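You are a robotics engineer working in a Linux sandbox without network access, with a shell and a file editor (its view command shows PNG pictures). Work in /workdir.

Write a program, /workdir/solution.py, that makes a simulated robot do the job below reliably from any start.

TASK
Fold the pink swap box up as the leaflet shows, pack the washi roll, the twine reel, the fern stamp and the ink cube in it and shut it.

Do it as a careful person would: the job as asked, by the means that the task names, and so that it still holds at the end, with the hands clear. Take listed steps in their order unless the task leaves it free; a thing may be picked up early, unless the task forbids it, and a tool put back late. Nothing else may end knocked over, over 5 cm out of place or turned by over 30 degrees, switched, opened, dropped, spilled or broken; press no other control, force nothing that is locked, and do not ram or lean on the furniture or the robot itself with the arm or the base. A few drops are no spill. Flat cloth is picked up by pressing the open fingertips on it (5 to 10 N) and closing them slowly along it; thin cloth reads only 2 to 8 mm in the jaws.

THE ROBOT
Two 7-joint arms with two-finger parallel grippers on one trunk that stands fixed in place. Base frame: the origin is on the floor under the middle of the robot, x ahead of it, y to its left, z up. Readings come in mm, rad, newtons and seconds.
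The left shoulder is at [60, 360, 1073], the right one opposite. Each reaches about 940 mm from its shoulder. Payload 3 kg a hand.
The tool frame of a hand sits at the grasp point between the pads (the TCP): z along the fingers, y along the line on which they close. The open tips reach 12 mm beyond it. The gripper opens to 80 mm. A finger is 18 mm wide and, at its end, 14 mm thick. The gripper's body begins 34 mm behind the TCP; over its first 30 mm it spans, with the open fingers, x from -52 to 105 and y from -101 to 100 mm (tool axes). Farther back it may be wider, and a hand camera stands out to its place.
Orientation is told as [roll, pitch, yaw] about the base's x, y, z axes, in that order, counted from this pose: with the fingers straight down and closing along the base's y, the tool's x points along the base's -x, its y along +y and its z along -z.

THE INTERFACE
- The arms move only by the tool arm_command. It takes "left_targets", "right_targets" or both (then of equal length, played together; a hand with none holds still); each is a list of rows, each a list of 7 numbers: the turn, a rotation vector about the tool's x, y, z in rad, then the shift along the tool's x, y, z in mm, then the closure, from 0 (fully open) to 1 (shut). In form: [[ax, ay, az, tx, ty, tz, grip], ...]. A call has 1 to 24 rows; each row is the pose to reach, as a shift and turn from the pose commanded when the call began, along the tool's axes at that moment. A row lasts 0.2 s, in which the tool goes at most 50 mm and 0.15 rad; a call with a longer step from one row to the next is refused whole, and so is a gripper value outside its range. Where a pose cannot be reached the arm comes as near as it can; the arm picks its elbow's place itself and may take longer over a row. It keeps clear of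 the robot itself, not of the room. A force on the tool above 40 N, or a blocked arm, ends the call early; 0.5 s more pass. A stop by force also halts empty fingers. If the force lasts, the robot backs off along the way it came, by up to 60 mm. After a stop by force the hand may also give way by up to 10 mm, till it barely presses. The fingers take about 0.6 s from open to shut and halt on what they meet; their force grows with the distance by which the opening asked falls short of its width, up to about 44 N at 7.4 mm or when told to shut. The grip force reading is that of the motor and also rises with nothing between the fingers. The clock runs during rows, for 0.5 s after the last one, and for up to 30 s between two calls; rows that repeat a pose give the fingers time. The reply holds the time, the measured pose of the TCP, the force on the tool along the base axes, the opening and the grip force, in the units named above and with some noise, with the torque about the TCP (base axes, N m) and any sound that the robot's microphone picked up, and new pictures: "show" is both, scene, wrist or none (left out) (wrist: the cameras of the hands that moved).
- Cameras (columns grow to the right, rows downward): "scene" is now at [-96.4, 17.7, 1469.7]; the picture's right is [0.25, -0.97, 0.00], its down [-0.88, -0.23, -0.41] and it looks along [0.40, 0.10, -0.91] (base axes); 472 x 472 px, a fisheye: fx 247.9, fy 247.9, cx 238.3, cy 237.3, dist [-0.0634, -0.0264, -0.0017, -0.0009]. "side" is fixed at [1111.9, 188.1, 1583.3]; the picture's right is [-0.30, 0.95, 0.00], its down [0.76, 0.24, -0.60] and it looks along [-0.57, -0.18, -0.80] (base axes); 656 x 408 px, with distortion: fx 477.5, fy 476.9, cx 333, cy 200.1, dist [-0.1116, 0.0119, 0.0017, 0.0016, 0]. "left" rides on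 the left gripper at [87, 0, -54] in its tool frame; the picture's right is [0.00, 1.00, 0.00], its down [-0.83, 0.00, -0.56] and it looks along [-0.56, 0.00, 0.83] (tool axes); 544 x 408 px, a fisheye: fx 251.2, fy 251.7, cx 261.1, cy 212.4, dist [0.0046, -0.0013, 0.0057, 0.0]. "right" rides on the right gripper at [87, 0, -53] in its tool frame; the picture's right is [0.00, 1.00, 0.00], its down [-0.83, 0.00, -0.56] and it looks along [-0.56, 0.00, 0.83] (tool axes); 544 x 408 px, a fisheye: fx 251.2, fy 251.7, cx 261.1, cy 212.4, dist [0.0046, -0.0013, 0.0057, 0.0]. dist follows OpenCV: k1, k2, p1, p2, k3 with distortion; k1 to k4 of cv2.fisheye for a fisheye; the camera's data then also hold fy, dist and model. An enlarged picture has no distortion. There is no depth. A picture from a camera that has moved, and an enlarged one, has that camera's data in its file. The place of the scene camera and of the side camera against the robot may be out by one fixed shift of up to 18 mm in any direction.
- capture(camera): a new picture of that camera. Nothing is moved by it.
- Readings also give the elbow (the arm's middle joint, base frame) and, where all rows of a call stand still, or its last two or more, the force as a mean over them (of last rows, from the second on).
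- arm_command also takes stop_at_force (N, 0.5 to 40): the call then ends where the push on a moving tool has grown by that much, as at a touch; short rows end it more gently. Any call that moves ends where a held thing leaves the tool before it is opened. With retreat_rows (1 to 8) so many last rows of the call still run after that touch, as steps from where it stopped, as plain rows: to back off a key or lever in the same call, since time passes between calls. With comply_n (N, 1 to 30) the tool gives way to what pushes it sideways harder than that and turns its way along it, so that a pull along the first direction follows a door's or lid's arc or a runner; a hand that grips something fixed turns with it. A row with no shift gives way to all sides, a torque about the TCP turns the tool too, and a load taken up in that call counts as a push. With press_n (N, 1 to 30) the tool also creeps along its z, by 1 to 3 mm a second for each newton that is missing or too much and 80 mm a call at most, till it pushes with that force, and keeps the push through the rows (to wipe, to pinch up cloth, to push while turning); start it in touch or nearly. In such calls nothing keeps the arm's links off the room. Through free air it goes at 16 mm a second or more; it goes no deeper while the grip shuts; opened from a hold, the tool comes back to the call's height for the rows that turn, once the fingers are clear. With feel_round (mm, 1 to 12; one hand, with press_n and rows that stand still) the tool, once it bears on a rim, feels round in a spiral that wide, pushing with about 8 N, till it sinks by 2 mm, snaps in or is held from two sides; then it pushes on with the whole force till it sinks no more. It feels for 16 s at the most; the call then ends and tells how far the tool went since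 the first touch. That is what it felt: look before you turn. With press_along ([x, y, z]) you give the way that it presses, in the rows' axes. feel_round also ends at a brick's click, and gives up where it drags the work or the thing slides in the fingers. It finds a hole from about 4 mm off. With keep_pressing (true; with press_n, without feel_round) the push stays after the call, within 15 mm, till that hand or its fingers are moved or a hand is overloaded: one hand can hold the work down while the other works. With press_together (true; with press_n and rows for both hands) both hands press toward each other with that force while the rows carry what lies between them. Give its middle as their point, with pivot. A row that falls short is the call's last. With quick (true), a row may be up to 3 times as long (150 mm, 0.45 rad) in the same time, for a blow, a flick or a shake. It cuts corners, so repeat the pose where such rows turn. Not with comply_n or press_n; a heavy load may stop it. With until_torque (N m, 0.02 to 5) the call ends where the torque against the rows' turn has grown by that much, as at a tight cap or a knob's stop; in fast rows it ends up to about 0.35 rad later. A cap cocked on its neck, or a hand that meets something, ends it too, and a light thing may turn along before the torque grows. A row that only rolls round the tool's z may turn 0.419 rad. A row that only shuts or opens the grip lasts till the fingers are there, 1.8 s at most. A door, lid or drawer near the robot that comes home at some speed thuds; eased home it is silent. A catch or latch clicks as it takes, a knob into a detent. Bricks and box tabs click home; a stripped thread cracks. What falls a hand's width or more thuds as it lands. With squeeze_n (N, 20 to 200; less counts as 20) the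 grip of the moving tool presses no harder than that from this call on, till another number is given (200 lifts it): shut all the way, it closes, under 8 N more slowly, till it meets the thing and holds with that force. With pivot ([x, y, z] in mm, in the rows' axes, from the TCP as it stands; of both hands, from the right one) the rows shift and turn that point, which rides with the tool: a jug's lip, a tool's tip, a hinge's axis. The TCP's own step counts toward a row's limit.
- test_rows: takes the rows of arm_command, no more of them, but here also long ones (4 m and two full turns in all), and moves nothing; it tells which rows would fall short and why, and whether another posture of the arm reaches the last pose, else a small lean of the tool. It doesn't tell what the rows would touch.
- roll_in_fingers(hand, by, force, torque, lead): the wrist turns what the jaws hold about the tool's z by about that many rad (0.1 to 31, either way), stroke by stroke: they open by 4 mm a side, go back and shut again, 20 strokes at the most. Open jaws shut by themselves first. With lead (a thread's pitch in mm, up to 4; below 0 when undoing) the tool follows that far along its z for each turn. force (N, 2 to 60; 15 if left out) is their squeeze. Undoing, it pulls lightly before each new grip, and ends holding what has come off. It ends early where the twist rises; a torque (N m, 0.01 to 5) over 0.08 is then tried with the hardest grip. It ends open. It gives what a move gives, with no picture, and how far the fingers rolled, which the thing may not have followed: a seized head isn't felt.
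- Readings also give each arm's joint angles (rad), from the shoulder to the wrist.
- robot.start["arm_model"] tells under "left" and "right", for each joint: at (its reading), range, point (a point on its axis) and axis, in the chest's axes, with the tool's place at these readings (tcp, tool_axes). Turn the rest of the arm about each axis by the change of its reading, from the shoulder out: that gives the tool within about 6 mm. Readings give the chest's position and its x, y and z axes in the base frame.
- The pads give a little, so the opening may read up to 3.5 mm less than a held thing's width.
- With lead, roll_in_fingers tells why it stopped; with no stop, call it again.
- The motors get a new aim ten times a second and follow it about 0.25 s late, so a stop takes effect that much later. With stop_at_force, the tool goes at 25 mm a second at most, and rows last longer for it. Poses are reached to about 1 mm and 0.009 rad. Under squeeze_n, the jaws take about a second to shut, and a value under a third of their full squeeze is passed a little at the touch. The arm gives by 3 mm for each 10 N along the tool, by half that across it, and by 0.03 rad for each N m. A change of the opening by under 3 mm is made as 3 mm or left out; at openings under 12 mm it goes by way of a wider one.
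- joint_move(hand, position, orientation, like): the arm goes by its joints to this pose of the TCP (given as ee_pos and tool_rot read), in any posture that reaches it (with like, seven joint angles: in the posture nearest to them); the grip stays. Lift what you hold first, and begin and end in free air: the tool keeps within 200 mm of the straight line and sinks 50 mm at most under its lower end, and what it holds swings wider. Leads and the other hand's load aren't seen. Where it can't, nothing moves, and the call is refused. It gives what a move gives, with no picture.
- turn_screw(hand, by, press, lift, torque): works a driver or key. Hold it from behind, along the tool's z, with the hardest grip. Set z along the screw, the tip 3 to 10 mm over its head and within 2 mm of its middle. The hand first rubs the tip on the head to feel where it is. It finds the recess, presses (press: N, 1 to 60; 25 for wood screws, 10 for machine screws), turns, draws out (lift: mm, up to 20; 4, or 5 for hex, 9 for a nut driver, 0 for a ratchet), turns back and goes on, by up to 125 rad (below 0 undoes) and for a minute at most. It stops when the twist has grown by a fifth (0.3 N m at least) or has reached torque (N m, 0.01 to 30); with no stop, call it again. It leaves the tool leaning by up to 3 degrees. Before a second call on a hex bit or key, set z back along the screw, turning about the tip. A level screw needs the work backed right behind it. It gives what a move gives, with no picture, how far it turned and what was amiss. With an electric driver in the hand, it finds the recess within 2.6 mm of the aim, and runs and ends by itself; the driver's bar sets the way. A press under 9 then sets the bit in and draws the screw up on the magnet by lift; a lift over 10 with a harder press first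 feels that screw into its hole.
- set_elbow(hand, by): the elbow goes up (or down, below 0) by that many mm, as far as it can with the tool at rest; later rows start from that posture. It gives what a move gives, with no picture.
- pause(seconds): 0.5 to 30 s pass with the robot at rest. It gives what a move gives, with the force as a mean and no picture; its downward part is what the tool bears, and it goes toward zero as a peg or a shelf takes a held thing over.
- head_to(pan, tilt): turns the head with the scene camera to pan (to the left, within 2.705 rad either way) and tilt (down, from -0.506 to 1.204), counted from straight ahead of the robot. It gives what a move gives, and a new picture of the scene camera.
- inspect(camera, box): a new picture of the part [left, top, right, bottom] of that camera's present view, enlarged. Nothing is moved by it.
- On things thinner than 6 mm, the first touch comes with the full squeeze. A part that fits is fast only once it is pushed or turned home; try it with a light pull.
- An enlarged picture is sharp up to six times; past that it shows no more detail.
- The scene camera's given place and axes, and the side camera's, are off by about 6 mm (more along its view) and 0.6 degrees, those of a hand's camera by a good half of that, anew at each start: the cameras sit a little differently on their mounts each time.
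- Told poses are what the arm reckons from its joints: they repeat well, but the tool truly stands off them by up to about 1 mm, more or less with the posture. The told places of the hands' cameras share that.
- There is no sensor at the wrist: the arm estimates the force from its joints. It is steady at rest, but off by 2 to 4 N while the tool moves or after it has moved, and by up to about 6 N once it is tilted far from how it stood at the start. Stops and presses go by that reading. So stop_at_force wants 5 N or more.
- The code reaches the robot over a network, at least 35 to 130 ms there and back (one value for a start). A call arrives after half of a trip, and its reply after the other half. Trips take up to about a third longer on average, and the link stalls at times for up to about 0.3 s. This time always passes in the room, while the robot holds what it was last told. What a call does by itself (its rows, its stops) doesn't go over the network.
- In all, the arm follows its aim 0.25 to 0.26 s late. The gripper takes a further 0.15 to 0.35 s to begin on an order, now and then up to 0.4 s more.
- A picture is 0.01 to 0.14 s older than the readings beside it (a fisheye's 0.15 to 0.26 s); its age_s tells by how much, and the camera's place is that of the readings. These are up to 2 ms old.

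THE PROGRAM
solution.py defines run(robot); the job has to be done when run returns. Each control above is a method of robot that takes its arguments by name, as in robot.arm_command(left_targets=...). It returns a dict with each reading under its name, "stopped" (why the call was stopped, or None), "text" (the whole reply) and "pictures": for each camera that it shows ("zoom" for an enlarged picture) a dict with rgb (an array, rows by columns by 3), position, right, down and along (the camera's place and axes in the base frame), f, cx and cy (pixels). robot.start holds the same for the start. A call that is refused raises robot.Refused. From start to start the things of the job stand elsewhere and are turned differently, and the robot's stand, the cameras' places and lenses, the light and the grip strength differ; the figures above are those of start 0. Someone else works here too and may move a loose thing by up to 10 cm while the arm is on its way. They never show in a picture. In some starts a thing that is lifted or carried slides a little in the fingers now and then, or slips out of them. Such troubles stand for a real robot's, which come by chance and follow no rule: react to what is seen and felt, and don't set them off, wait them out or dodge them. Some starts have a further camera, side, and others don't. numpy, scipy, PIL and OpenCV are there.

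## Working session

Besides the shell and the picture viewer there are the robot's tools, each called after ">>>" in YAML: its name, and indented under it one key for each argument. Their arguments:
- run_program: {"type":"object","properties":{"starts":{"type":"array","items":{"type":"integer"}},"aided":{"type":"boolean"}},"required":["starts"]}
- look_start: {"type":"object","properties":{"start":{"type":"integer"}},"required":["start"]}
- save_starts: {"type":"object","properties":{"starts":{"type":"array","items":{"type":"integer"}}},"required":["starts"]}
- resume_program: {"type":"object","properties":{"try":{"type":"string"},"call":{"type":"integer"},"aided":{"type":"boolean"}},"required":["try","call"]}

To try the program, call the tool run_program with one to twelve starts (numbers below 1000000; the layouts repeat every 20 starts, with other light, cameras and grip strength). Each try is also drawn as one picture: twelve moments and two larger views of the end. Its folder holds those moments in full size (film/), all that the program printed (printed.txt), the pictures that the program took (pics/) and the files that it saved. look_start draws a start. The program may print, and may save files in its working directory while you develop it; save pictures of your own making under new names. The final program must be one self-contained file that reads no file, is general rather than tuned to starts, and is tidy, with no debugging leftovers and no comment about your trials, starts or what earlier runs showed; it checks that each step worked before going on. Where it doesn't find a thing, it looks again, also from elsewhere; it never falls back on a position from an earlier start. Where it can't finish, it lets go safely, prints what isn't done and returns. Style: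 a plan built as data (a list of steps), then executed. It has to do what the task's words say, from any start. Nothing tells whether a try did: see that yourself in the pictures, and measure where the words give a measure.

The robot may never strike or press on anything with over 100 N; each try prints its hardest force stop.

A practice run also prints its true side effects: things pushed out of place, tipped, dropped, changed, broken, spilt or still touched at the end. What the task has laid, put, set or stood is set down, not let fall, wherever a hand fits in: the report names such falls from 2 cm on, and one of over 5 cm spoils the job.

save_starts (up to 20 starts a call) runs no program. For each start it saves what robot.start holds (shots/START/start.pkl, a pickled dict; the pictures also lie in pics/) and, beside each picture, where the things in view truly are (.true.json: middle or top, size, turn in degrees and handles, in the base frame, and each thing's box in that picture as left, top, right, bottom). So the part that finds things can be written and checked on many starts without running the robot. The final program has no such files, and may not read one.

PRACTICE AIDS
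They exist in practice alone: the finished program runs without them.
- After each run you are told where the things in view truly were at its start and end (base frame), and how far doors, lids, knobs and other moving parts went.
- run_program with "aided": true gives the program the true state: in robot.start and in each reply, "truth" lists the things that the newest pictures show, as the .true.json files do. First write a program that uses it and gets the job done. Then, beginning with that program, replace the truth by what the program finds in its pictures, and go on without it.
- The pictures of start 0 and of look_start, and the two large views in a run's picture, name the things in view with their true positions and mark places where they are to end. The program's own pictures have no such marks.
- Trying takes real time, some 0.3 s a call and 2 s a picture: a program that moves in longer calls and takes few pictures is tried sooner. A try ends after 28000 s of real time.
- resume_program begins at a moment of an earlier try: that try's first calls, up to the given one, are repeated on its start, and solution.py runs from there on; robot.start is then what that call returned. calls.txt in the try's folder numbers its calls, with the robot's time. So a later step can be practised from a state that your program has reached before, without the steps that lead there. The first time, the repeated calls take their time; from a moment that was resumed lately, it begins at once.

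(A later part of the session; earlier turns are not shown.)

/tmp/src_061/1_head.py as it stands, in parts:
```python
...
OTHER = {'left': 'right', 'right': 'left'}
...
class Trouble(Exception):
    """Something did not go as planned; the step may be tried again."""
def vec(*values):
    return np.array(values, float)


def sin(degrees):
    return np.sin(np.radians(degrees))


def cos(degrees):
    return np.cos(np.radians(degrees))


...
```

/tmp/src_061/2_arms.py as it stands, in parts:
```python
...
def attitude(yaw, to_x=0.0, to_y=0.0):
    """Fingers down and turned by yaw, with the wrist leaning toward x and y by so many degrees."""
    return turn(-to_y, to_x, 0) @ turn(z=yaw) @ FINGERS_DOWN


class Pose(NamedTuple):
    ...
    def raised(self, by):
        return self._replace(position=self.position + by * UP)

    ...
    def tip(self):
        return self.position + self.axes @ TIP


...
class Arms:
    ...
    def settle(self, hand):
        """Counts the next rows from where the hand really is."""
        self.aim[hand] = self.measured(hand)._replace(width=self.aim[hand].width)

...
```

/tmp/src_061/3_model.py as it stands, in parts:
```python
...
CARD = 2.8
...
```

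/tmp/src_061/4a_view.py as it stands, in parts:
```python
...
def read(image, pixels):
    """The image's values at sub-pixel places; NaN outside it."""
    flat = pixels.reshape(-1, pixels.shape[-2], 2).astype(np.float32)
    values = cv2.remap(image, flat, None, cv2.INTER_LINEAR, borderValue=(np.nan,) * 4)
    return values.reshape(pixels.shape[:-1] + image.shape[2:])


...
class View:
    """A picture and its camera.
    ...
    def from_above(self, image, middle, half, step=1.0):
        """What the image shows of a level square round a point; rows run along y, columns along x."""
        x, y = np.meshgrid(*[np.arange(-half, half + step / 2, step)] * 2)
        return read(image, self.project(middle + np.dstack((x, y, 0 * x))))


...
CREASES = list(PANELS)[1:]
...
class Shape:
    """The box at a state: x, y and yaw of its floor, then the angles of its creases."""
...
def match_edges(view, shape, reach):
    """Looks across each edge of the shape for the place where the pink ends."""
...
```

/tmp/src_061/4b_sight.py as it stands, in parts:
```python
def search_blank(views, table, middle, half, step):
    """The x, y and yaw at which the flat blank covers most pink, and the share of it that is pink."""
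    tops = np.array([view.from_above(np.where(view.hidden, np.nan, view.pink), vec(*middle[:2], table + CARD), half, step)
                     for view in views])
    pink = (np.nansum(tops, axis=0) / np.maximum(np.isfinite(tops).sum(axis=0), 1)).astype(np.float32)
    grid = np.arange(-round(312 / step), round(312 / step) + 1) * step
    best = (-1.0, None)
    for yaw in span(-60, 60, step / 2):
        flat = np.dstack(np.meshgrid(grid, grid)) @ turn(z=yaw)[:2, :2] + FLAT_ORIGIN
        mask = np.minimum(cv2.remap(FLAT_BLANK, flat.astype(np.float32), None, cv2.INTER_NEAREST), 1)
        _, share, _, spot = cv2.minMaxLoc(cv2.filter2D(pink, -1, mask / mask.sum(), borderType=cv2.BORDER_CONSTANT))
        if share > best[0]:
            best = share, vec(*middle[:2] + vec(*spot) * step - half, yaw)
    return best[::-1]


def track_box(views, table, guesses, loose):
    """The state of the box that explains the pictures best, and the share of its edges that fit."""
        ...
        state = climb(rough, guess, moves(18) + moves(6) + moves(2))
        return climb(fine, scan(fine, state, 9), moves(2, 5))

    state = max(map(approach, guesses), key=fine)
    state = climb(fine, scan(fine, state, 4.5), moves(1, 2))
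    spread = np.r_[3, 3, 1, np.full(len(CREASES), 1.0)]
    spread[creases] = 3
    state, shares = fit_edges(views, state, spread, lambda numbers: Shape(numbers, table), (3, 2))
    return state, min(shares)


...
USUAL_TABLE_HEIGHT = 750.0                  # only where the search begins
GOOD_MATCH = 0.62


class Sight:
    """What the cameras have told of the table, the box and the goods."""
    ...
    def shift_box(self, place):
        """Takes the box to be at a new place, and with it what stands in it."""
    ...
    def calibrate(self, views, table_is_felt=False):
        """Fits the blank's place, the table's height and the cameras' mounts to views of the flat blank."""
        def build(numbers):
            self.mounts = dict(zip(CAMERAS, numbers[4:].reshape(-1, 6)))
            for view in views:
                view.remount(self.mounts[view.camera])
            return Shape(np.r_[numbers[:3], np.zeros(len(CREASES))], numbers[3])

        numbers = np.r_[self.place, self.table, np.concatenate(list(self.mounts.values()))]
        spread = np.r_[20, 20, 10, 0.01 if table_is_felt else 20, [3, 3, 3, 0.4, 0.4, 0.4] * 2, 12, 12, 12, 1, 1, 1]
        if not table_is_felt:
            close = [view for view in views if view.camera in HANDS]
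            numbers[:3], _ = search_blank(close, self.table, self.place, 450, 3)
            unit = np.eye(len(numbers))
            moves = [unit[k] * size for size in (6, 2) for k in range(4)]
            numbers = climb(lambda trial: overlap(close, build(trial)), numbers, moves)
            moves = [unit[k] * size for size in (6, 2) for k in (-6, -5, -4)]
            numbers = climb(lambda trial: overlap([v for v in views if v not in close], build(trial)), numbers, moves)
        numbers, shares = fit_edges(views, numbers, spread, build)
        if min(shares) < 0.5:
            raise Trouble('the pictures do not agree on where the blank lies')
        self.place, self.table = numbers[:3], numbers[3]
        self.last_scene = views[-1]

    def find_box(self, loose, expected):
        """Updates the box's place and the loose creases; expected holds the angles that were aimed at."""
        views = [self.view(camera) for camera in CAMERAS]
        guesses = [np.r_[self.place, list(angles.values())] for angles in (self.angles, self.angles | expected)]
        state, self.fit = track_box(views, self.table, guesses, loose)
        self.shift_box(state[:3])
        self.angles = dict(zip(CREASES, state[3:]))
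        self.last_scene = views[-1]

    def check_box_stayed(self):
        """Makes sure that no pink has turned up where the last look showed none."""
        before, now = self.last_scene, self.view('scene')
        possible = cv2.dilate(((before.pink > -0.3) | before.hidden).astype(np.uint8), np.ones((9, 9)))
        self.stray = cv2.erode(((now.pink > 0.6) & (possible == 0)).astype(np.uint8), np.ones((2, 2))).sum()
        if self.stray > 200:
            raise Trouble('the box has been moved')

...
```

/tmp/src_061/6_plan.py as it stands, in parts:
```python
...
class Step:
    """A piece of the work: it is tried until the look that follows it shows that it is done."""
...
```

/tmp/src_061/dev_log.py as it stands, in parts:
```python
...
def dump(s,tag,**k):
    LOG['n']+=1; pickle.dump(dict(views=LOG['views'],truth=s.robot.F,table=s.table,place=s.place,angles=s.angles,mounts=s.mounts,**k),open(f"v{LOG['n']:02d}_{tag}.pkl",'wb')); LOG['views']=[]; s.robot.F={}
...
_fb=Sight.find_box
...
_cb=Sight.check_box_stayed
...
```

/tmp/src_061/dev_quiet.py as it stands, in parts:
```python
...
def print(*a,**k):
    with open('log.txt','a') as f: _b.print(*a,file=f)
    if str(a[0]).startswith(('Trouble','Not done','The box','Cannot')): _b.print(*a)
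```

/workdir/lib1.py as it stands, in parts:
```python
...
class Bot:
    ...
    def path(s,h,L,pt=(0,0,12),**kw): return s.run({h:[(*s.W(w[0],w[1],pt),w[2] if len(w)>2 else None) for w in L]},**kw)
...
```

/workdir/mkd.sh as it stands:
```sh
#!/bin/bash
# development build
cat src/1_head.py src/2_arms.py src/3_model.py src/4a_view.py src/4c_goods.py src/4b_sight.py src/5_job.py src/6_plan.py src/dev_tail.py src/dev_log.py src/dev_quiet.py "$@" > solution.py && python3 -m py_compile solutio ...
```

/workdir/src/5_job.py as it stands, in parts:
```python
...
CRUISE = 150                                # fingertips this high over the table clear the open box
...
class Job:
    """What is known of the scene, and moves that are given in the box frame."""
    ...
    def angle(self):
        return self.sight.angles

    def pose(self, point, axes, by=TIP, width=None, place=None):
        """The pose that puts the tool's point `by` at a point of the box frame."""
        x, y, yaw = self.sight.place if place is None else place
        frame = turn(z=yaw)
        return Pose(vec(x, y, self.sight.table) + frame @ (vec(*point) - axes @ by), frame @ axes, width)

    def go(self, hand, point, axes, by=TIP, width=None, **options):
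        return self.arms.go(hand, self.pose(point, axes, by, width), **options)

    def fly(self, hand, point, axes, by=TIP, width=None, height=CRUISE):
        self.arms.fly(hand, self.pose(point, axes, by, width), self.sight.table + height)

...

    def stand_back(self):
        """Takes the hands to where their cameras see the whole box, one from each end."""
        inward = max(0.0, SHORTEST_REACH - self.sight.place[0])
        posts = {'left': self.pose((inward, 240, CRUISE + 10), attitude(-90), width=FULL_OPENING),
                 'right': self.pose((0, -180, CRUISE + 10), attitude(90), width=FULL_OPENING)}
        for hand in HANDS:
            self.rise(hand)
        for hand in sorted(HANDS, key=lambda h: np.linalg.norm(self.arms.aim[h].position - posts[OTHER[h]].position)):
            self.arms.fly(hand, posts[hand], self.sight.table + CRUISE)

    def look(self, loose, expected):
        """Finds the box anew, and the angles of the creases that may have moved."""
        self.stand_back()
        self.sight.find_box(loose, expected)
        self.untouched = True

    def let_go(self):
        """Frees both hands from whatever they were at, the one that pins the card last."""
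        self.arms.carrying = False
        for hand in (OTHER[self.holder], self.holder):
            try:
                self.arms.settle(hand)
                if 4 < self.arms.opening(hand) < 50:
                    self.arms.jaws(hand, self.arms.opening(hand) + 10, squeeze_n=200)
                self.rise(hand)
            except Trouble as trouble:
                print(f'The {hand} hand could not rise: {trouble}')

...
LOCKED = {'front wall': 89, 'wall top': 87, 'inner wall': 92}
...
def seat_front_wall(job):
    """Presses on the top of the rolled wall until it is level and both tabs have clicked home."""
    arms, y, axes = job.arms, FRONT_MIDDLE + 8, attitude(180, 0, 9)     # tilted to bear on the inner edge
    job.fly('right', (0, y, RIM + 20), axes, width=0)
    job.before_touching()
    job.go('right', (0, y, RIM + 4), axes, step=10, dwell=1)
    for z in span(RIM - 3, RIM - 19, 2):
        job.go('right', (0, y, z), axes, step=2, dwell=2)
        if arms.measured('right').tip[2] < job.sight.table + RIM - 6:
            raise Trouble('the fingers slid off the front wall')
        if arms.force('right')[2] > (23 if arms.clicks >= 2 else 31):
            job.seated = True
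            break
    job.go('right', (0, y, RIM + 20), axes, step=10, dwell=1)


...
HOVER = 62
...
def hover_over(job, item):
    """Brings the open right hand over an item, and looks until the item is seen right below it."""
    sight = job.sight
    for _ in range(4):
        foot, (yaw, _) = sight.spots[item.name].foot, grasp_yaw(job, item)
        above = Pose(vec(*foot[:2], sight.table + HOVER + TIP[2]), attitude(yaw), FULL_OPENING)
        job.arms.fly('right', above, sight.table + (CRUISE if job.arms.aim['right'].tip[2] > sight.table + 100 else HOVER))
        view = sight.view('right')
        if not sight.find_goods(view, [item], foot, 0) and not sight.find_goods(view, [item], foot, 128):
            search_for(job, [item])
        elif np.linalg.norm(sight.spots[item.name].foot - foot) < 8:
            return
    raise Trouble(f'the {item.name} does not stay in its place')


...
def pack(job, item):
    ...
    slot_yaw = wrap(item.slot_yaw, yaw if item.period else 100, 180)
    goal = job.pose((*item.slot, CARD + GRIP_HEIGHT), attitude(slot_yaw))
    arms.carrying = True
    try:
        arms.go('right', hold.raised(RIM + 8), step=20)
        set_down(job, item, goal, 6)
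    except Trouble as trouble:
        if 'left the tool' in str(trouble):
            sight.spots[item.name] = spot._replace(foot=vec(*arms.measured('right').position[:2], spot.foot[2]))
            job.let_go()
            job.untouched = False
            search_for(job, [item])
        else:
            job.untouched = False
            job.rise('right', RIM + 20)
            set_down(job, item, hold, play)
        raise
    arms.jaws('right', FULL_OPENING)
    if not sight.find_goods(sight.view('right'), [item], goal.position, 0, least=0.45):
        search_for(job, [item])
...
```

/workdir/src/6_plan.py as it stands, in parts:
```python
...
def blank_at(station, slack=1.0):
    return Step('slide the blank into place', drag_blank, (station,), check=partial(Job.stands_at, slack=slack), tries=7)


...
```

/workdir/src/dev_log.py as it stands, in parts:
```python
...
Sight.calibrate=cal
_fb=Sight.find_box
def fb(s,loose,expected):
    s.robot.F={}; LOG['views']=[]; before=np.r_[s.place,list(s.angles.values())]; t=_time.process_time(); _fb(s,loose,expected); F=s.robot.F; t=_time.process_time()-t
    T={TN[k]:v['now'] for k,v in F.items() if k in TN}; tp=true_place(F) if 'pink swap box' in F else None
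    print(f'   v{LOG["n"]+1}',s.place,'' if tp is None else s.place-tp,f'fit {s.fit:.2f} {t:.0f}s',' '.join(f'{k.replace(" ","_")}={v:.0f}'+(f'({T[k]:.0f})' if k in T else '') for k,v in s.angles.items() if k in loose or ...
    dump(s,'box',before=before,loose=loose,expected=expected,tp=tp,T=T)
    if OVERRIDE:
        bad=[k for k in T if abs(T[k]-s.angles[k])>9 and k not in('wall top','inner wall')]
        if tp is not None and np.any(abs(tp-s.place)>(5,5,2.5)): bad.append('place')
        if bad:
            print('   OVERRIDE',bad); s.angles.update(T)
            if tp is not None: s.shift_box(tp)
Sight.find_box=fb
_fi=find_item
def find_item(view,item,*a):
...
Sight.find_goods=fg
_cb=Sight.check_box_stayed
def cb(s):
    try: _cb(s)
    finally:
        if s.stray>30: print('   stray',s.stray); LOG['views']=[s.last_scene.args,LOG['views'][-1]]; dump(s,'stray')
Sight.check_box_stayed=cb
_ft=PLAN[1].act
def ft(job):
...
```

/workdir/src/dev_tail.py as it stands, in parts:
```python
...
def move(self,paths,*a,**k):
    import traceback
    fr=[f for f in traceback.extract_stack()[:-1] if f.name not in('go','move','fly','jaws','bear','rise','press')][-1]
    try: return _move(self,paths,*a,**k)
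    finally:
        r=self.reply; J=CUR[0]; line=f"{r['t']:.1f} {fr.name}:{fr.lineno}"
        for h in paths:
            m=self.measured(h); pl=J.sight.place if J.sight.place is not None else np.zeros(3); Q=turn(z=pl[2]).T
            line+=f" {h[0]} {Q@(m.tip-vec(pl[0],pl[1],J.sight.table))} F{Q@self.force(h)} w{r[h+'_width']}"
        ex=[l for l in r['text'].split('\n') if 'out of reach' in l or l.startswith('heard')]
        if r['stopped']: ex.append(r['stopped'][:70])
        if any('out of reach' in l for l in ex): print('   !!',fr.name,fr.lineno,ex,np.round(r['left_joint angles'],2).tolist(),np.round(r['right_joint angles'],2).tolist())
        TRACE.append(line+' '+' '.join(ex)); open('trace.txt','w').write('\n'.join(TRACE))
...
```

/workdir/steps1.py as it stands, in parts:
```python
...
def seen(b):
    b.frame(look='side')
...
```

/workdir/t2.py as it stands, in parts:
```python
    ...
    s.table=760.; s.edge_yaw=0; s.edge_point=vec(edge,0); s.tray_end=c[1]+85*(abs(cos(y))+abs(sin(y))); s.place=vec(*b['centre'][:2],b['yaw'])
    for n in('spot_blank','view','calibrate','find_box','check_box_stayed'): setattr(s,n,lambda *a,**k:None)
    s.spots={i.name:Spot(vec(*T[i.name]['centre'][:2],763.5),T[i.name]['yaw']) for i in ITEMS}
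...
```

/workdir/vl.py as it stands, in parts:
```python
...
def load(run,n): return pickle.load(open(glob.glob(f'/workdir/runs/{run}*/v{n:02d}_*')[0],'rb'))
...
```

```bash
cd /workdir; cat src/4a_view.py src/4c_goods.py; cat vl.py | head -40
```

```text
# ---------------------------------------------------------------------------------------------- pictures

def read(image, pixels):
    """The image's values at sub-pixel places; NaN outside it."""
    flat = pixels.reshape(-1, pixels.shape[-2], 2).astype(np.float32)
    values = cv2.remap(image, flat, None, cv2.INTER_LINEAR, borderValue=(np.nan,) * 4)
    return values.reshape(pixels.shape[:-1] + image.shape[2:])


def gripper_blinds(tool):
    """Outlines of what an open gripper hides from its own camera."""
    return [tool.position + np.array([(10, y, z) for y in span(y0, y1, 10)]
                                     + [(10, y, -60) for y in span(y1, y0, 10)]) @ tool.axes.T
            for y0, y1, z in ((-95, -30, 17), (30, 95, 17), (-250, 250, -27))]


def arm_blinds(tool, elbow, picture):
    """Discs that cover a hand and its forearm in a picture from afar."""
    balls = [(tool.position + tool.axes @ point, radius) for point, radius in (
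        ((0, -46, -12), 30), ((0, 46, -12), 30), ((0, -60, -70), 55), ((0, 60, -70), 55), ((80, 0, -65), 45),
        ((0, 0, -80), 65), ((0, 0, -130), 65), ((0, 0, -170), 70))]
    wrist = tool.position - WRIST * tool.axes[:, 2]
    balls += [(point, 85) for point in np.linspace(wrist, elbow, 12)]
    ring = np.outer(cos(span(0, 360, 20)), picture['right']) + np.outer(sin(span(0, 360, 20)), picture['down'])
    return [point + radius * ring for point, radius in balls]


class View:
    """A picture and its camera.

    The mount is a shift and a turn that correct the camera's told place. The blinds outline what the robot hides.
    """

    def __init__(self, picture, camera, mount, blinds=()):
        self.camera, self.picture = camera, picture
        self.told_axes = np.array([picture[axis] for axis in ('right', 'down', 'along')], float)
        self.remount(mount)
        self.rgb = picture['rgb'].astype(np.float32)
        self.hidden = hidden = self._unlit() | (self.cover(blinds) > 0)
        red, green, blue = cv2.split(self.rgb)
        light, chroma = red + green + blue, red + blue - 2 * green
        lit = ~hidden & (light > np.median(light[~hidden]) * 0.6)
        chroma -= light * np.percentile(chroma[lit] / light[lit], 35)
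        self.pink = np.clip(cv2.GaussianBlur(chroma / (light + 60), (0, 0), 0.8) / 0.06 - 1.2, -1, 1) * ~hidden
        self.chroma = np.where(hidden, np.nan, cv2.GaussianBlur(chroma, (0, 0), 0.6)).astype(np.float32)
        self.shade = np.where(hidden, np.nan, cv2.GaussianBlur(np.log(light + 40), (0, 0), 0.6)).astype(np.float32)
        self.rgb[hidden] = np.nan

    def remount(self, mount):
        self.position = vec(*self.picture['position']) + mount[:3] @ self.told_axes
        self.axes = turn(*mount[3:]) @ self.told_axes

    def _unlit(self):
        """The pixels that lie outside the lens's circle."""
        dark = (cv2.blur(self.rgb.max(axis=2), (5, 5)) < 12).astype(np.uint8)
        rows, columns = np.indices(dark.shape)
        off_axis = np.hypot(columns - self.picture['cx'], rows - self.picture['cy']) / self.picture['f']
        return (cv2.dilate(dark, np.ones((11, 11))) > 0) & (off_axis > 0.85)

    def project(self, points):
        local = (points - self.position) @ self.axes.T
        aside = np.hypot(local[..., 0], local[..., 1]) + 1e-9
        angle = np.arctan2(aside, local[..., 2])
        if self.picture.get('model') == 'fisheye':
            bent = angle * np.polyval([*self.picture['dist'][3::-1], 1], np.minimum(angle, 1.3) ** 2)
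        else:
            bent = np.tan(np.minimum(angle, 1.3))
        focal = self.picture['f'], self.picture.get('fy', self.picture['f'])
        middle = self.picture['cx'], self.picture['cy']
        return local[..., :2] * (bent / aside)[..., None] * focal + middle

    def cover(self, outlines):
        """A mask of the pixels inside any of these outlines."""
        mask = np.zeros(self.rgb.shape[:2], np.uint8)
        for outline in outlines:
            cv2.fillPoly(mask, [np.round(self.project(outline) * 16).astype(np.int32)], 1, shift=4)
        return mask

    def from_above(self, image, middle, half, step=1.0):
        """What the image shows of a level square round a point; rows run along y, columns along x."""
        x, y = np.meshgrid(*[np.arange(-half, half + step / 2, step)] * 2)
        return read(image, self.project(middle + np.dstack((x, y, 0 * x))))


# ---------------------------------------------------------------------------------------------- the box in pictures

FLAT_ORIGIN = vec(120, 175)


def draw_flat_blank():
    """The number of the panel, counted from 1, at each millimetre of the flat blank."""
    flat = np.zeros((484, 241), np.uint8)
    for number, panel in enumerate(PANELS.values(), 1):
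        cv2.fillPoly(flat, [np.round(np.array(panel.outline) + FLAT_ORIGIN).astype(np.int32)], number)
    return flat


def trace_rims():
    """Points along the panels' outlines: their panel, place and outward direction on the flat blank."""
    rows = []
    for number, panel in enumerate(PANELS.values()):
        corners = np.array(panel.outline, float)
        sense = np.sign(cv2.contourArea(corners.astype(np.float32), True))
        for a, b in zip(corners, np.roll(corners, -1, axis=0)):
            count = max(1, round(np.linalg.norm(b - a) / 5))
            outward = sense * vec(b[1] - a[1], a[0] - b[0]) / np.linalg.norm(b - a)
            rows += [(number, *a + (b - a) * (k + 0.5) / count, 0, *outward, 0) for k in range(count)]
    rows = np.array(rows)
    return rows[:, 0].astype(int), rows[:, 1:4], rows[:, 4:]


FLAT_BLANK = draw_flat_blank()
RIM_PANEL, RIM_POINT, RIM_OUTWARD = trace_rims()
CREASES = list(PANELS)[1:]


def is_cut(panel, point, outward):
    """Whether the outline is a cut edge at this point, and not a crease."""
    name = list(PANELS)[panel]
    column, row = np.round((point + 1.8 * outward)[:2] + FLAT_ORIGIN).astype(int)
    beyond = list(PANELS)[FLAT_BLANK[row, column] - 1] if FLAT_BLANK[row, column] else ''
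    return not beyond or name != PANELS[beyond].parent and beyond != PANELS[name].parent


RIM_IS_CUT = np.array([is_cut(*rim) for rim in zip(RIM_PANEL, RIM_POINT, RIM_OUTWARD)])


class Shape:
    """The box at a state: x, y and yaw of its floor, then the angles of its creases."""

    def __init__(self, state, table):
        frames = {'floor': (turn(z=state[2]), vec(*state[:2], table + CARD / 2))}
        for name, angle in zip(CREASES, state[3:]):
            panel = PANELS[name]
            axes, origin = frames[panel.parent]
            folded = axes @ turn(*vec(*panel.axis) * angle)
            frames[name] = folded, origin + (axes - folded)[:, :2] @ panel.hinge
        self.axes, self.origins = map(np.array, zip(*frames.values()))
        angles = dict(zip(CREASES, state[3:]))
        self.covered = np.array([name.endswith('ear') and angles[name.split()[1] + ' wall'] > 75
                                 for name in PANELS])[RIM_PANEL]
        self.outward = np.einsum('nij,nj->ni', self.axes[RIM_PANEL], RIM_OUTWARD)
        self.middle_rim = np.einsum('nij,nj->ni', self.axes[RIM_PANEL], RIM_POINT) + self.origins[RIM_PANEL]

    def rim(self, view):
        """The outlines of the pink: the faces turned to the camera, and the cuts along the flutes."""
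        normals = self.axes[:, :, 2]
        facing = np.tanh(((view.position - self.origins) * normals).sum(axis=1) / 10)
        cut_shown = np.clip(((view.position - self.middle_rim) * self.outward).sum(axis=1) / 10, 0, 1)
        depth = CARD * (0.5 - cut_shown * RIM_IS_CUT * RIM_OUTWARD[:, 1] ** 2)
        return self.middle_rim + (normals * facing[:, None])[RIM_PANEL] * depth[:, None]

    def cover(self, view):
        return view.cover(np.split(self.rim(view), np.flatnonzero(np.diff(RIM_PANEL)) + 1))

    def first_hit(self, view, points):
        """How far before each point its line of sight first meets card; -inf where it meets none."""
        eye = np.einsum('pji,pj->pi', self.axes, view.position - self.origins)[:, None]
        rays = (points - view.position) @ self.axes
        share = -eye[..., 2] / (rays[..., 2] + 1e-9)
        spot = np.clip(eye[..., :2] + share[..., None] * rays[..., :2] + FLAT_ORIGIN + 0.5,
                       0, vec(*FLAT_BLANK.shape[::-1]) - 1).astype(int)
        met = (FLAT_BLANK[spot[..., 1], spot[..., 0]] == np.arange(1, len(PANELS) + 1)[:, None]) & (share > 0)
        return (1 - np.where(met, share, np.inf).min(axis=0)) * np.linalg.norm(points - view.position, axis=1)

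    def edges(self, view):
        """The rim as the camera sees it."""
        rim = self.rim(view)
        along = np.cross(self.axes[RIM_PANEL, :, 2], self.outward)
        sight = (rim - view.position) / np.linalg.norm(rim - view.position, axis=1, keepdims=True)
        across = np.cross(along, sight)
        across *= np.sign((across * self.outward).sum(axis=1, keepdims=True)) / np.linalg.norm(
            across, axis=1, keepdims=True)
        pixels = view.project(rim)
        tangent, beyond = view.project(rim + along) - pixels, view.project(rim + across) - pixels
        normal = tangent[:, ::-1] * (1, -1)
        normal *= np.sign((normal * beyond).sum(axis=1, keepdims=True)) / np.linalg.norm(normal, axis=1, keepdims=True)
        face_on = abs((self.axes[RIM_PANEL, :, 2] * sight).sum(axis=1)) > 0.12
        seen = (self.first_hit(view, rim) < 3) & face_on & ~self.covered
        skyline = seen & np.isinf(self.first_hit(view, rim + 3.5 * across))
        cut_shown = seen & RIM_IS_CUT & ((self.outward * sight).sum(axis=1) < -0.45)
        return Edges(pixels, normal, np.linalg.norm(tangent, axis=1), seen & RIM_IS_CUT, skyline, cut_shown)


class Edges(NamedTuple):
    pixels: np.ndarray
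    normal: np.ndarray                      # in the picture, away from the panel
    scale: np.ndarray                       # pixels for each millimetre along the edge
    cut: np.ndarray                         # a cut edge that nothing hides
    skyline: np.ndarray                     # an edge with no card behind it
    cut_shown: np.ndarray                   # a cut edge whose grey flutes face the camera

    def profiles(self, image, which, offsets):
        return read(image, self.pixels[which, None] + offsets[:, None] * self.normal[which, None])


def overlap(views, shape):
    """Pink pixels less other pixels under the shape."""
    return sum(float((view.pink * shape.cover(view)).sum()) for view in views)


def likeness(views, shape):
    """The overlap, plus a reward where a cut edge inside the outline lies on an edge of the picture."""
    total = overlap(views, shape)
    for view in views:
        edges = shape.edges(view)
        which = edges.cut & ~edges.skyline
        if which.any():
            inner, on, outer = edges.profiles(view.chroma, which, vec(-1.3, 0.8, 3)).T
            step = np.diff(edges.profiles(view.shade, which, vec(-1.5, 1.8)))[:, 0]
            flutes = (np.minimum(inner, outer) - on) / (inner + 20) / 0.08
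            evidence = np.clip(np.maximum(flutes, abs(step) / 0.2), 0, 1) - 0.35
            total += 15 * np.nansum(evidence * edges.scale[which])
    return total


def climb(score, state, moves):
    """Takes whichever of the moves raises the score, until none does."""
    best, improved = score(state), True
    while improved:
        improved = False
        for move in moves:
            for way in (move, -move):
                while (value := score(state + way)) > best:
                    state, best, improved = state + way, value, True
    return state


def match_edges(view, shape, reach):
    """Looks across each edge of the shape for the place where the pink ends."""
    edges = shape.edges(view)
    which = np.flatnonzero(edges.skyline | edges.cut_shown)
    offsets = np.arange(-reach - 1.5, reach + 1.6, 0.5)
    chroma = edges.profiles(view.chroma, which, offsets)
    fall = np.nan_to_num(chroma[:, :-4] - chroma[:, 4:])
    best = fall[:, 1:-1].argmax(axis=1) + 1
    before, peak, after = (fall[np.arange(len(best)), best + k] for k in (-1, 0, 1))
    found = np.isfinite(chroma).all(axis=1) & (peak > np.maximum(before, after)) & (
        peak > np.where(edges.skyline[which], 0.25, 0.12) * np.maximum(np.nan_to_num(chroma).max(axis=1), 50))
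    offset = offsets[best + 2] + 0.25 * (before - after) / np.minimum(before - 2 * peak + after, -1e-6)
    normal = edges.normal[which]
    share = found.sum() / max(np.isfinite(chroma).all(axis=1).sum(), 40)
    return which[found], normal[found], ((edges.pixels[which] * normal).sum(axis=1) + offset)[found], share


def fit_edges(views, start, spread, build, reaches=(7, 4, 2.5, 2)):
    """Refines the numbers from which build makes a shape. Returns them, and the share of edges that fit."""
    numbers = start
    for reach in reaches:
        shape = build(numbers)
        matches = [match_edges(view, shape, reach) for view in views]

        def misfit(steps):
            shape = build(start + steps * spread)
            off = np.concatenate([(view.project(shape.rim(view)[which]) * normal).sum(axis=1) - place
                                  for view, (which, normal, place, _) in zip(views, matches)])
            soft = reach / 4
            return np.concatenate((np.sign(off) * soft * np.sqrt(np.log1p((off / soft) ** 2)), steps))

        numbers = start + least_squares(misfit, (numbers - start) / spread, diff_step=None, max_nfev=8).x * spread
    build(numbers)
    return numbers, [match[3] for match in matches]
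# ---------------------------------------------------------------------------------------------- the goods in pictures

TINTS = np.array([[2.5, -2.5, 0], [0, -2.5, 2.5], [1 / 3, 1 / 3, 1 / 3]], np.float32).T
TEMPLATE_HALF = 54


def distance_to(item, yaw, points):
    """How far points that are counted from an item's middle lie outside its outline."""
    if not item.period:
        return np.linalg.norm(points, axis=-1) - item.width / 2
    return (abs(points @ turn(z=yaw)[:2, :2]) - (item.length / 2, item.width / 2)).max(axis=-1)


def paint_item(item, yaw, step, ground, eye):
    """An item and a margin of ground as seen from eye, drawn on the plane of its top, and their mask."""
    points = np.dstack(np.meshgrid(*[np.arange(-TEMPLATE_HALF, TEMPLATE_HALF + step / 2, step)] * 2))
    body = np.min([distance_to(item, yaw, points + (points - eye[:2]) * depth / eye[2])
                   for depth in span(0, item.height, 4)], axis=0)
    layers = [(body + 1, item.looks.side), (distance_to(item, yaw, points), item.looks.top)]
    for a, b, angle, colour in item.looks.marks:
        layers.append((b * (np.linalg.norm(points @ turn(z=yaw + angle)[:2, :2] / (a, b), axis=2) - 1), colour))
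    picture = np.zeros(3) + ground
    for distance, colour in layers:
        picture = picture + np.clip(0.5 - distance / 2, 0, 1)[..., None] * (colour - picture)
    return (picture @ TINTS).astype(np.float32), (body < 5).astype(np.float32)


def match_item(view, item, top, half, step, yaws, ground):
    """The best fit of an item round a point at the height of its top: its score up to 1, place and yaw."""
    image = np.log(view.from_above(view.rgb, top, half + TEMPLATE_HALF, step) + 20) @ TINTS
    unseen = np.isnan(image[..., 0])
    image[unseen] = 0
    best = -1.0, top, 0.0

    def sums(values, weights):
        return cv2.matchTemplate(values.astype(np.float32), weights, cv2.TM_CCORR)

    for yaw in yaws:
        template, mask = paint_item(item, yaw, step, ground, view.position - top)
        mask /= mask.sum()
        template -= np.tensordot(mask, template)
        variance = sums((image ** 2).sum(axis=2), mask) - sum(sums(image[..., k], mask) ** 2 for k in range(3))
        score = 2 * sums(image, template * mask[..., None]) / (variance + np.tensordot(mask, template ** 2).sum())
        score[sums(unseen, mask) > 0.08] = -1
        _, value, _, spot = cv2.minMaxLoc(score)
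        if value > best[0]:
            best = value, top + vec(*vec(*spot) * step - half, 0), yaw
    return best


def find_item(view, item, table, middle, half, ground_at):
    """Where an item stands within about half of a point of the table, and the score of that fit."""
    tiles = np.arange(-(half // 64), half // 64 + 1) * 64
    tops = [vec(middle[0] + x, middle[1] + y, table + FOOT + item.height) for x in tiles for y in tiles]
    yaws = np.arange(0, item.period or 1, 15)
    _, top, yaw = max((match_item(view, item, top, 36, 2, yaws, ground_at(top)) for top in tops),
                      key=lambda fit: fit[0])
    yaws = yaw + span(-12, 12, 1.5) if item.period else yaws
    score, top, yaw = match_item(view, item, top, 5, 0.5, yaws, ground_at(top))
    return score, Spot(top - item.height * UP, yaw)


import pickle,glob,sys,time,numpy as np,os
from PIL import Image
exec(compile(''.join(open('/workdir/src/'+f).read() for f in('1_head.py','2_arms.py','3_model.py','4a_view.py')+('4c_goods.py','4b_sight.py')),'all','exec'))
np.set_printoptions(precision=1,suppress=True,linewidth=200)
TN={'pink swap box '+k:v for k,v in {'right side':'far side','left side':'near side','right back ear':'far back ear','left back ear':'near back ear','right front ear':'far front ear','left front ear':'near front ear','front wall':'front wall','wall top':'wall top','inner wall':'inner wall','back wall':'back wall','lid':'lid','lid flap':'tuck','right lid wing':'far wing','left lid wing':'near wing'}.items()}
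def load(run,n): return pickle.load(open(glob.glob(f'/workdir/runs/{run}*/v{n:02d}_*')[0],'rb'))
def mk(v,mounts=None):
    c=v['cam']; A=np.array([v[k] for k in('right','down','along')]).T@np.array([[0,1,0],[-.829,0,-.559],[-.559,0,.829]]); tool=v.get('tool') and Pose(*v['tool']) or (Pose(vec(*v['position'])-A@(87,0,-53.5),A) if c in HANDS else None)
    return View(v,c,tool,mounts[c] if mounts else np.zeros(6))
def draw(view,shape,k=3,crop=None):
    im=cv2.resize(np.nan_to_num(view.rgb).astype(np.uint8),None,fx=k,fy=k,interpolation=cv2.INTER_CUBIC); e=shape.edges(view)
    for p,a,b,c in zip(e.pixels,e.cut,e.skyline,e.cut_shown):
        if a or b: cv2.circle(im,tuple(np.round((p+.5)*k-.5).astype(int).tolist()),1,(0,255,0) if b else (0,255,255) if c else (255,255,0),-1)
    return im if crop is None else im[crop[1]*k:crop[3]*k,crop[0]*k:crop[2]*k]
def sheet(ims,k=3):
    ims=list(ims)
    while len(ims)%k: ims.append(ims[0]*0)
    Image.fromarray(np.vstack([np.hstack(ims[i:i+k]) for i in range(0,len(ims),k)])).save('/workdir/my/a.png')
```

```bash
cd /workdir; nproc; cat > /tmp/sh.py <<'EOF'
import sys; sys.path.insert(0,'/workdir')
import vl; from vl import *
from multiprocessing import Pool
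cv2.setNumThreads(1)
def one(f):
    d=pickle.load(open(f,'rb')); 
    if d.get('tp') is None: return None
    views=[View(*a) for a in d['views'][-3:]]
    st=np.r_[d['place'],list(d['angles'].values())]
    sh=[match_edges(v,Shape(st,d['table']),2)[3] for v in views]
    rng=np.random.default_rng(len(f)+int(f[-10:-8])); a=rng.uniform(0,360)
    b=d['before'].copy(); b[:3]+=(100*cos(a),100*sin(a),rng.uniform(-15,15))
    ang=dict(zip(CREASES,b[3:])); g=[b,np.r_[b[:3],list((ang|d['expected']).values())]]
    s2,_=track_box(views,d['table'],g,d['loose'])
    sh2=[match_edges(v,Shape(s2,d['table']),2)[3] for v in views]
    return f[-22:],np.array(sh),s2[:3]-d['tp'],np.array(sh2),abs(s2-st)[3:].max()
fs=sorted(glob.glob('/workdir/runs/060*/v*_box.pkl'))+sorted(glob.glob('/workdir/runs/064*/v*_box.pkl'))
np.set_printoptions(precision=2)
with Pool(8) as p: R=[r for r in p.map(one,fs) if r]
print(len(R)); 
for r in sorted(R,key=lambda r:np.median(r[1]))[:6]: print('low',r[0],r[1])
for r in R:
    if abs(r[2]).max()>4 or r[4]>15: print('lost',*r)
EOF
time python3 /tmp/sh.py
```

```text
2
126
low 4_start166/v01_box.pkl [0.18 0.69 0.73]
low 0_start166/v43_box.pkl [0.91 0.68 0.7 ]
low 0_start166/v42_box.pkl [0.17 0.72 0.79]
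low 0_start166/v40_box.pkl [0.89 0.72 0.68]
low 0_start166/v39_box.pkl [0.87 0.72 0.69]
low 4_start166/v02_box.pkl [0.71 0.73 0.72]
lost 0_start125/v19_box.pkl [0.87 0.97 0.94] [-0.08  0.65 -0.24] [0.88 0.96 0.94] 17.367439507394206
real	3m31.791s
user	6m45.645s
sys	0m1.278s
```

```bash
cd /workdir; python3 - <<'EOF'
def sub(p,*pairs):
    s=open(p).read()
    for a,b in pairs:
        assert s.count(a)==1,(p,a,s.count(a))
        s=s.replace(a,b)
    open(p,'w').write(s)
sub('src/4b_sight.py',
("    return state, min(shares)\n","    return state, np.median(shares)\n"),
('''        """Updates the box's place and the loose creases; expected holds the angles that were aimed at."""''',
'''        """Updates the box's place and the loose creases, given the angles aimed at. Returns whether it is seen."""'''),
("""        state, self.fit = track_box(views, self.table, guesses, loose)
""","""        state, share = track_box(views, self.table, guesses, loose)
        if share < GOOD_SHARE:
            return False
"""),
("""        self.angles = dict(zip(CREASES, state[3:]))
        self.last_scene = views[-1]
""","""        self.angles = dict(zip(CREASES, state[3:]))
        self.last_scene = views[-1]
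        return True
"""),
("""        self.stray = cv2.erode(((now.pink > 0.6) & (possible == 0)).astype(np.uint8), np.ones((2, 2))).sum()
        if self.stray > 200:
""","""        stray = cv2.erode(((now.pink > 0.6) & (possible == 0)).astype(np.uint8), np.ones((2, 2))).sum()
        if stray > 200:
"""),
("GOOD_MATCH = 0.62\n","GOOD_MATCH = 0.62                           # of an item with its looks\nGOOD_SHARE = 0.4                            # of the box's edges found in a picture\n"),
("if min(shares) < 0.5:","if min(shares) < GOOD_SHARE:"),
("""    tops = np.array([view.from_above(np.where(view.hidden, np.nan, view.pink), vec(*middle[:2], table + CARD), half, step)
                     for view in views])
""","""    middle = vec(*middle[:2], table + CARD)
    tops = np.array([view.from_above(np.where(view.hidden, np.nan, view.pink), middle, half, step) for view in views])
"""),
)
sub('src/5_job.py',
('''    def stand_back(self):''','''    def stand_back(self, height=CRUISE + 10):'''),
("self.pose((inward, 240, CRUISE + 10), attitude(-90)","self.pose((inward, 240, height), attitude(-90)"),
("self.pose((0, -180, CRUISE + 10), attitude(90)","self.pose((0, -180, height), attitude(90)"),
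("""        self.stand_back()
        self.sight.find_box(loose, expected)
        self.untouched = True
""","""        for height in (CRUISE + 10, CRUISE + 60, CRUISE + 110):
            self.stand_back(height)
            if self.sight.find_box(loose, expected):
                self.untouched = True
                return
        raise Trouble('the box is not to be seen')
"""),
("""        self.arms.carrying = False
        for hand in (OTHER[self.holder], self.holder):
            try:
                self.arms.settle(hand)
""","""        for hand in (OTHER[self.holder], self.holder):
            try:
                self.arms.settle(hand)
                if hand == 'right' and self.arms.carrying:
                    self.arms.carrying = False
                    above = self.arms.aim[hand].tip[2] - self.sight.table
                    self.arms.go(hand, self.arms.aim[hand].raised(3 - above), stop_at_force=6)
"""),
('"""Frees both hands from whatever they were at, the one that pins the card last."""','"""Sets down what is carried and frees both hands, the one that pins the card last."""'),
("""            job.seated = True
            break
""","""            job.seated = True
            job.angle.update(LOCKED)
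            break
"""),
("""        job.arms.fly('right', above, sight.table + (CRUISE if job.arms.aim['right'].tip[2] > sight.table + 100 else HOVER))
""","""        job.arms.fly('right', above, max(job.arms.aim['right'].tip[2], above.tip[2]))
"""),
("""spot.foot[2]))
            job.let_go()
""","""spot.foot[2]))
            arms.carrying = False
            job.let_go()
"""),
)
sub('src/6_plan.py',
("""    return Step('slide the blank into place', drag_blank, (station,), check=partial(Job.stands_at, slack=slack), tries=7)""",
"""    return Step('slide the blank into place', drag_blank, (station,), check=partial(Job.stands_at, slack=slack),
                tries=7)"""))
sub('src/dev_log.py',
("t=_time.process_time(); _fb(s,loose,expected);","t=_time.process_time(); ok=_fb(s,loose,expected); s.fit=FIT[0];"),
("_fb=Sight.find_box\n","_fb=Sight.find_box; FIT=[0]; _tb=track_box\ndef track_box(*a):\n    r=_tb(*a); FIT[0]=r[1]; return r\n"),
("            if tp is not None: s.shift_box(tp)\n","            if tp is not None: s.shift_box(tp)\n    return ok\n"),
("""_cb=Sight.check_box_stayed
def cb(s):
    try: _cb(s)
    finally:
        if s.stray>30: print('   stray',s.stray); LOG['views']=[s.last_scene.args,LOG['views'][-1]]; dump(s,'stray')
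Sight.check_box_stayed=cb
""",""))
sub('src/dev_tail.py',("        if any('out of reach' in l for l in ex):","        if any('out of reach' in l or 'its limit' in l for l in ex):"))
EOF
sed -i "s/for n in('spot_blank','view','calibrate','find_box','check_box_stayed'): setattr(s,n,lambda \*a,\*\*k:None)/for n in('spot_blank','view','calibrate','find_box','check_box_stayed'): setattr(s,n,lambda *a,**k:True)/" t2.py
cat > mkf.sh <<'EOF'
#!/bin/bash
# final build
cat src/1_head.py src/2_arms.py src/3_model.py src/4a_view.py src/4c_goods.py src/4b_sight.py src/5_job.py src/6_plan.py > solution.py && python3 -m py_compile solution.py
EOF
chmod +x mkf.sh; ./mkf.sh; wc -l solution.py; awk 'length>120{print FILENAME": "FNR": "length}' solution.py; python3 -m pyflakes solution.py 2>&1 | head; python3 - <<'EOF'
import re
s=open('/workdir/solution.py').read()
for n in set(re.findall(r'def (\w+)',s))|set(re.findall(r'\b([A-Z][A-Z_]{2,})\b',s)):
    if len(re.findall(r'\b'+n+r'\b',s))<2: print('unused',n)
print([ (m.start(), s[m.end():m.end()+40]) for m in re.finditer(r'[^\n]\n\n?(?=# -----)',s)])
EOF
SW=-6,-14 GAP=48 python3 t2.py 8,9,11,16 2>&1 | tail -30
```

```text
1651 solution.py
python3.13: No module named pyflakes
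unused TM_CCORR
unused INTER_LINEAR
unused INTER_NEAREST
unused BORDER_CONSTANT
[(27458, '# --------------------------------------'), (40810, '# --------------------------------------')]
LAYOUT 8 edge 501.0 stations [[541.0, 170.0], [541.0, 170.0], [543.0, 60.0], [543.0, 60.0], [583.0, 60.0], [583.0, 148.0]]
   fold the near side up|fold_flap:1155 right gap (45, j6, cam)
   trouble bring the lid over, wings inside the box slipped out from between the fingers
   time 813
LAYOUT 9 edge 401.0 stations [[441.0, 170.0], [480.0, 170.0], [443.0, 60.0], [483.0, 60.0], [520.0, 60.0], [520.0, 148.0]]
   fold the near side up|fold_flap:1155 right gap (46, j6, cam)
   trouble bring the lid over, wings inside the box slipped out from between the fingers
   time 885
LAYOUT 11 edge 391.0 stations [[431.0, 170.0], [480.0, 170.0], [433.0, 60.0], [473.0, 60.0], [520.0, 60.0], [520.0, 148.0]]
   fold the near side up|fold_flap:1155 right gap (47, j6, cam)
   trouble bring the lid over, wings inside the box slipped out from between the fingers
   time 885
LAYOUT 16 edge 441.0 stations [[481.0, 170.0], [481.0, 170.0], [483.0, 60.0], [520.0, 60.0], [523.0, 60.0], [523.0, 148.0]]
   fold the near side up|fold_flap:1155 right gap (45, j6, cam)
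   trouble bring the lid over, wings inside the box slipped out from between the fingers
   time 812
```

```bash
cd /workdir; python3 - <<'EOF'
for f in('1_head','2_arms','3_model','4a_view','4c_goods','4b_sight','5_job','6_plan'):
    p=f'src/{f}.py'; s=open(p).read().strip('\n')
    open(p,'w').write(s+('\n' if f=='6_plan' else '\n\n\n'))
EOF
./mkd.sh
```

```text
(no output)
```

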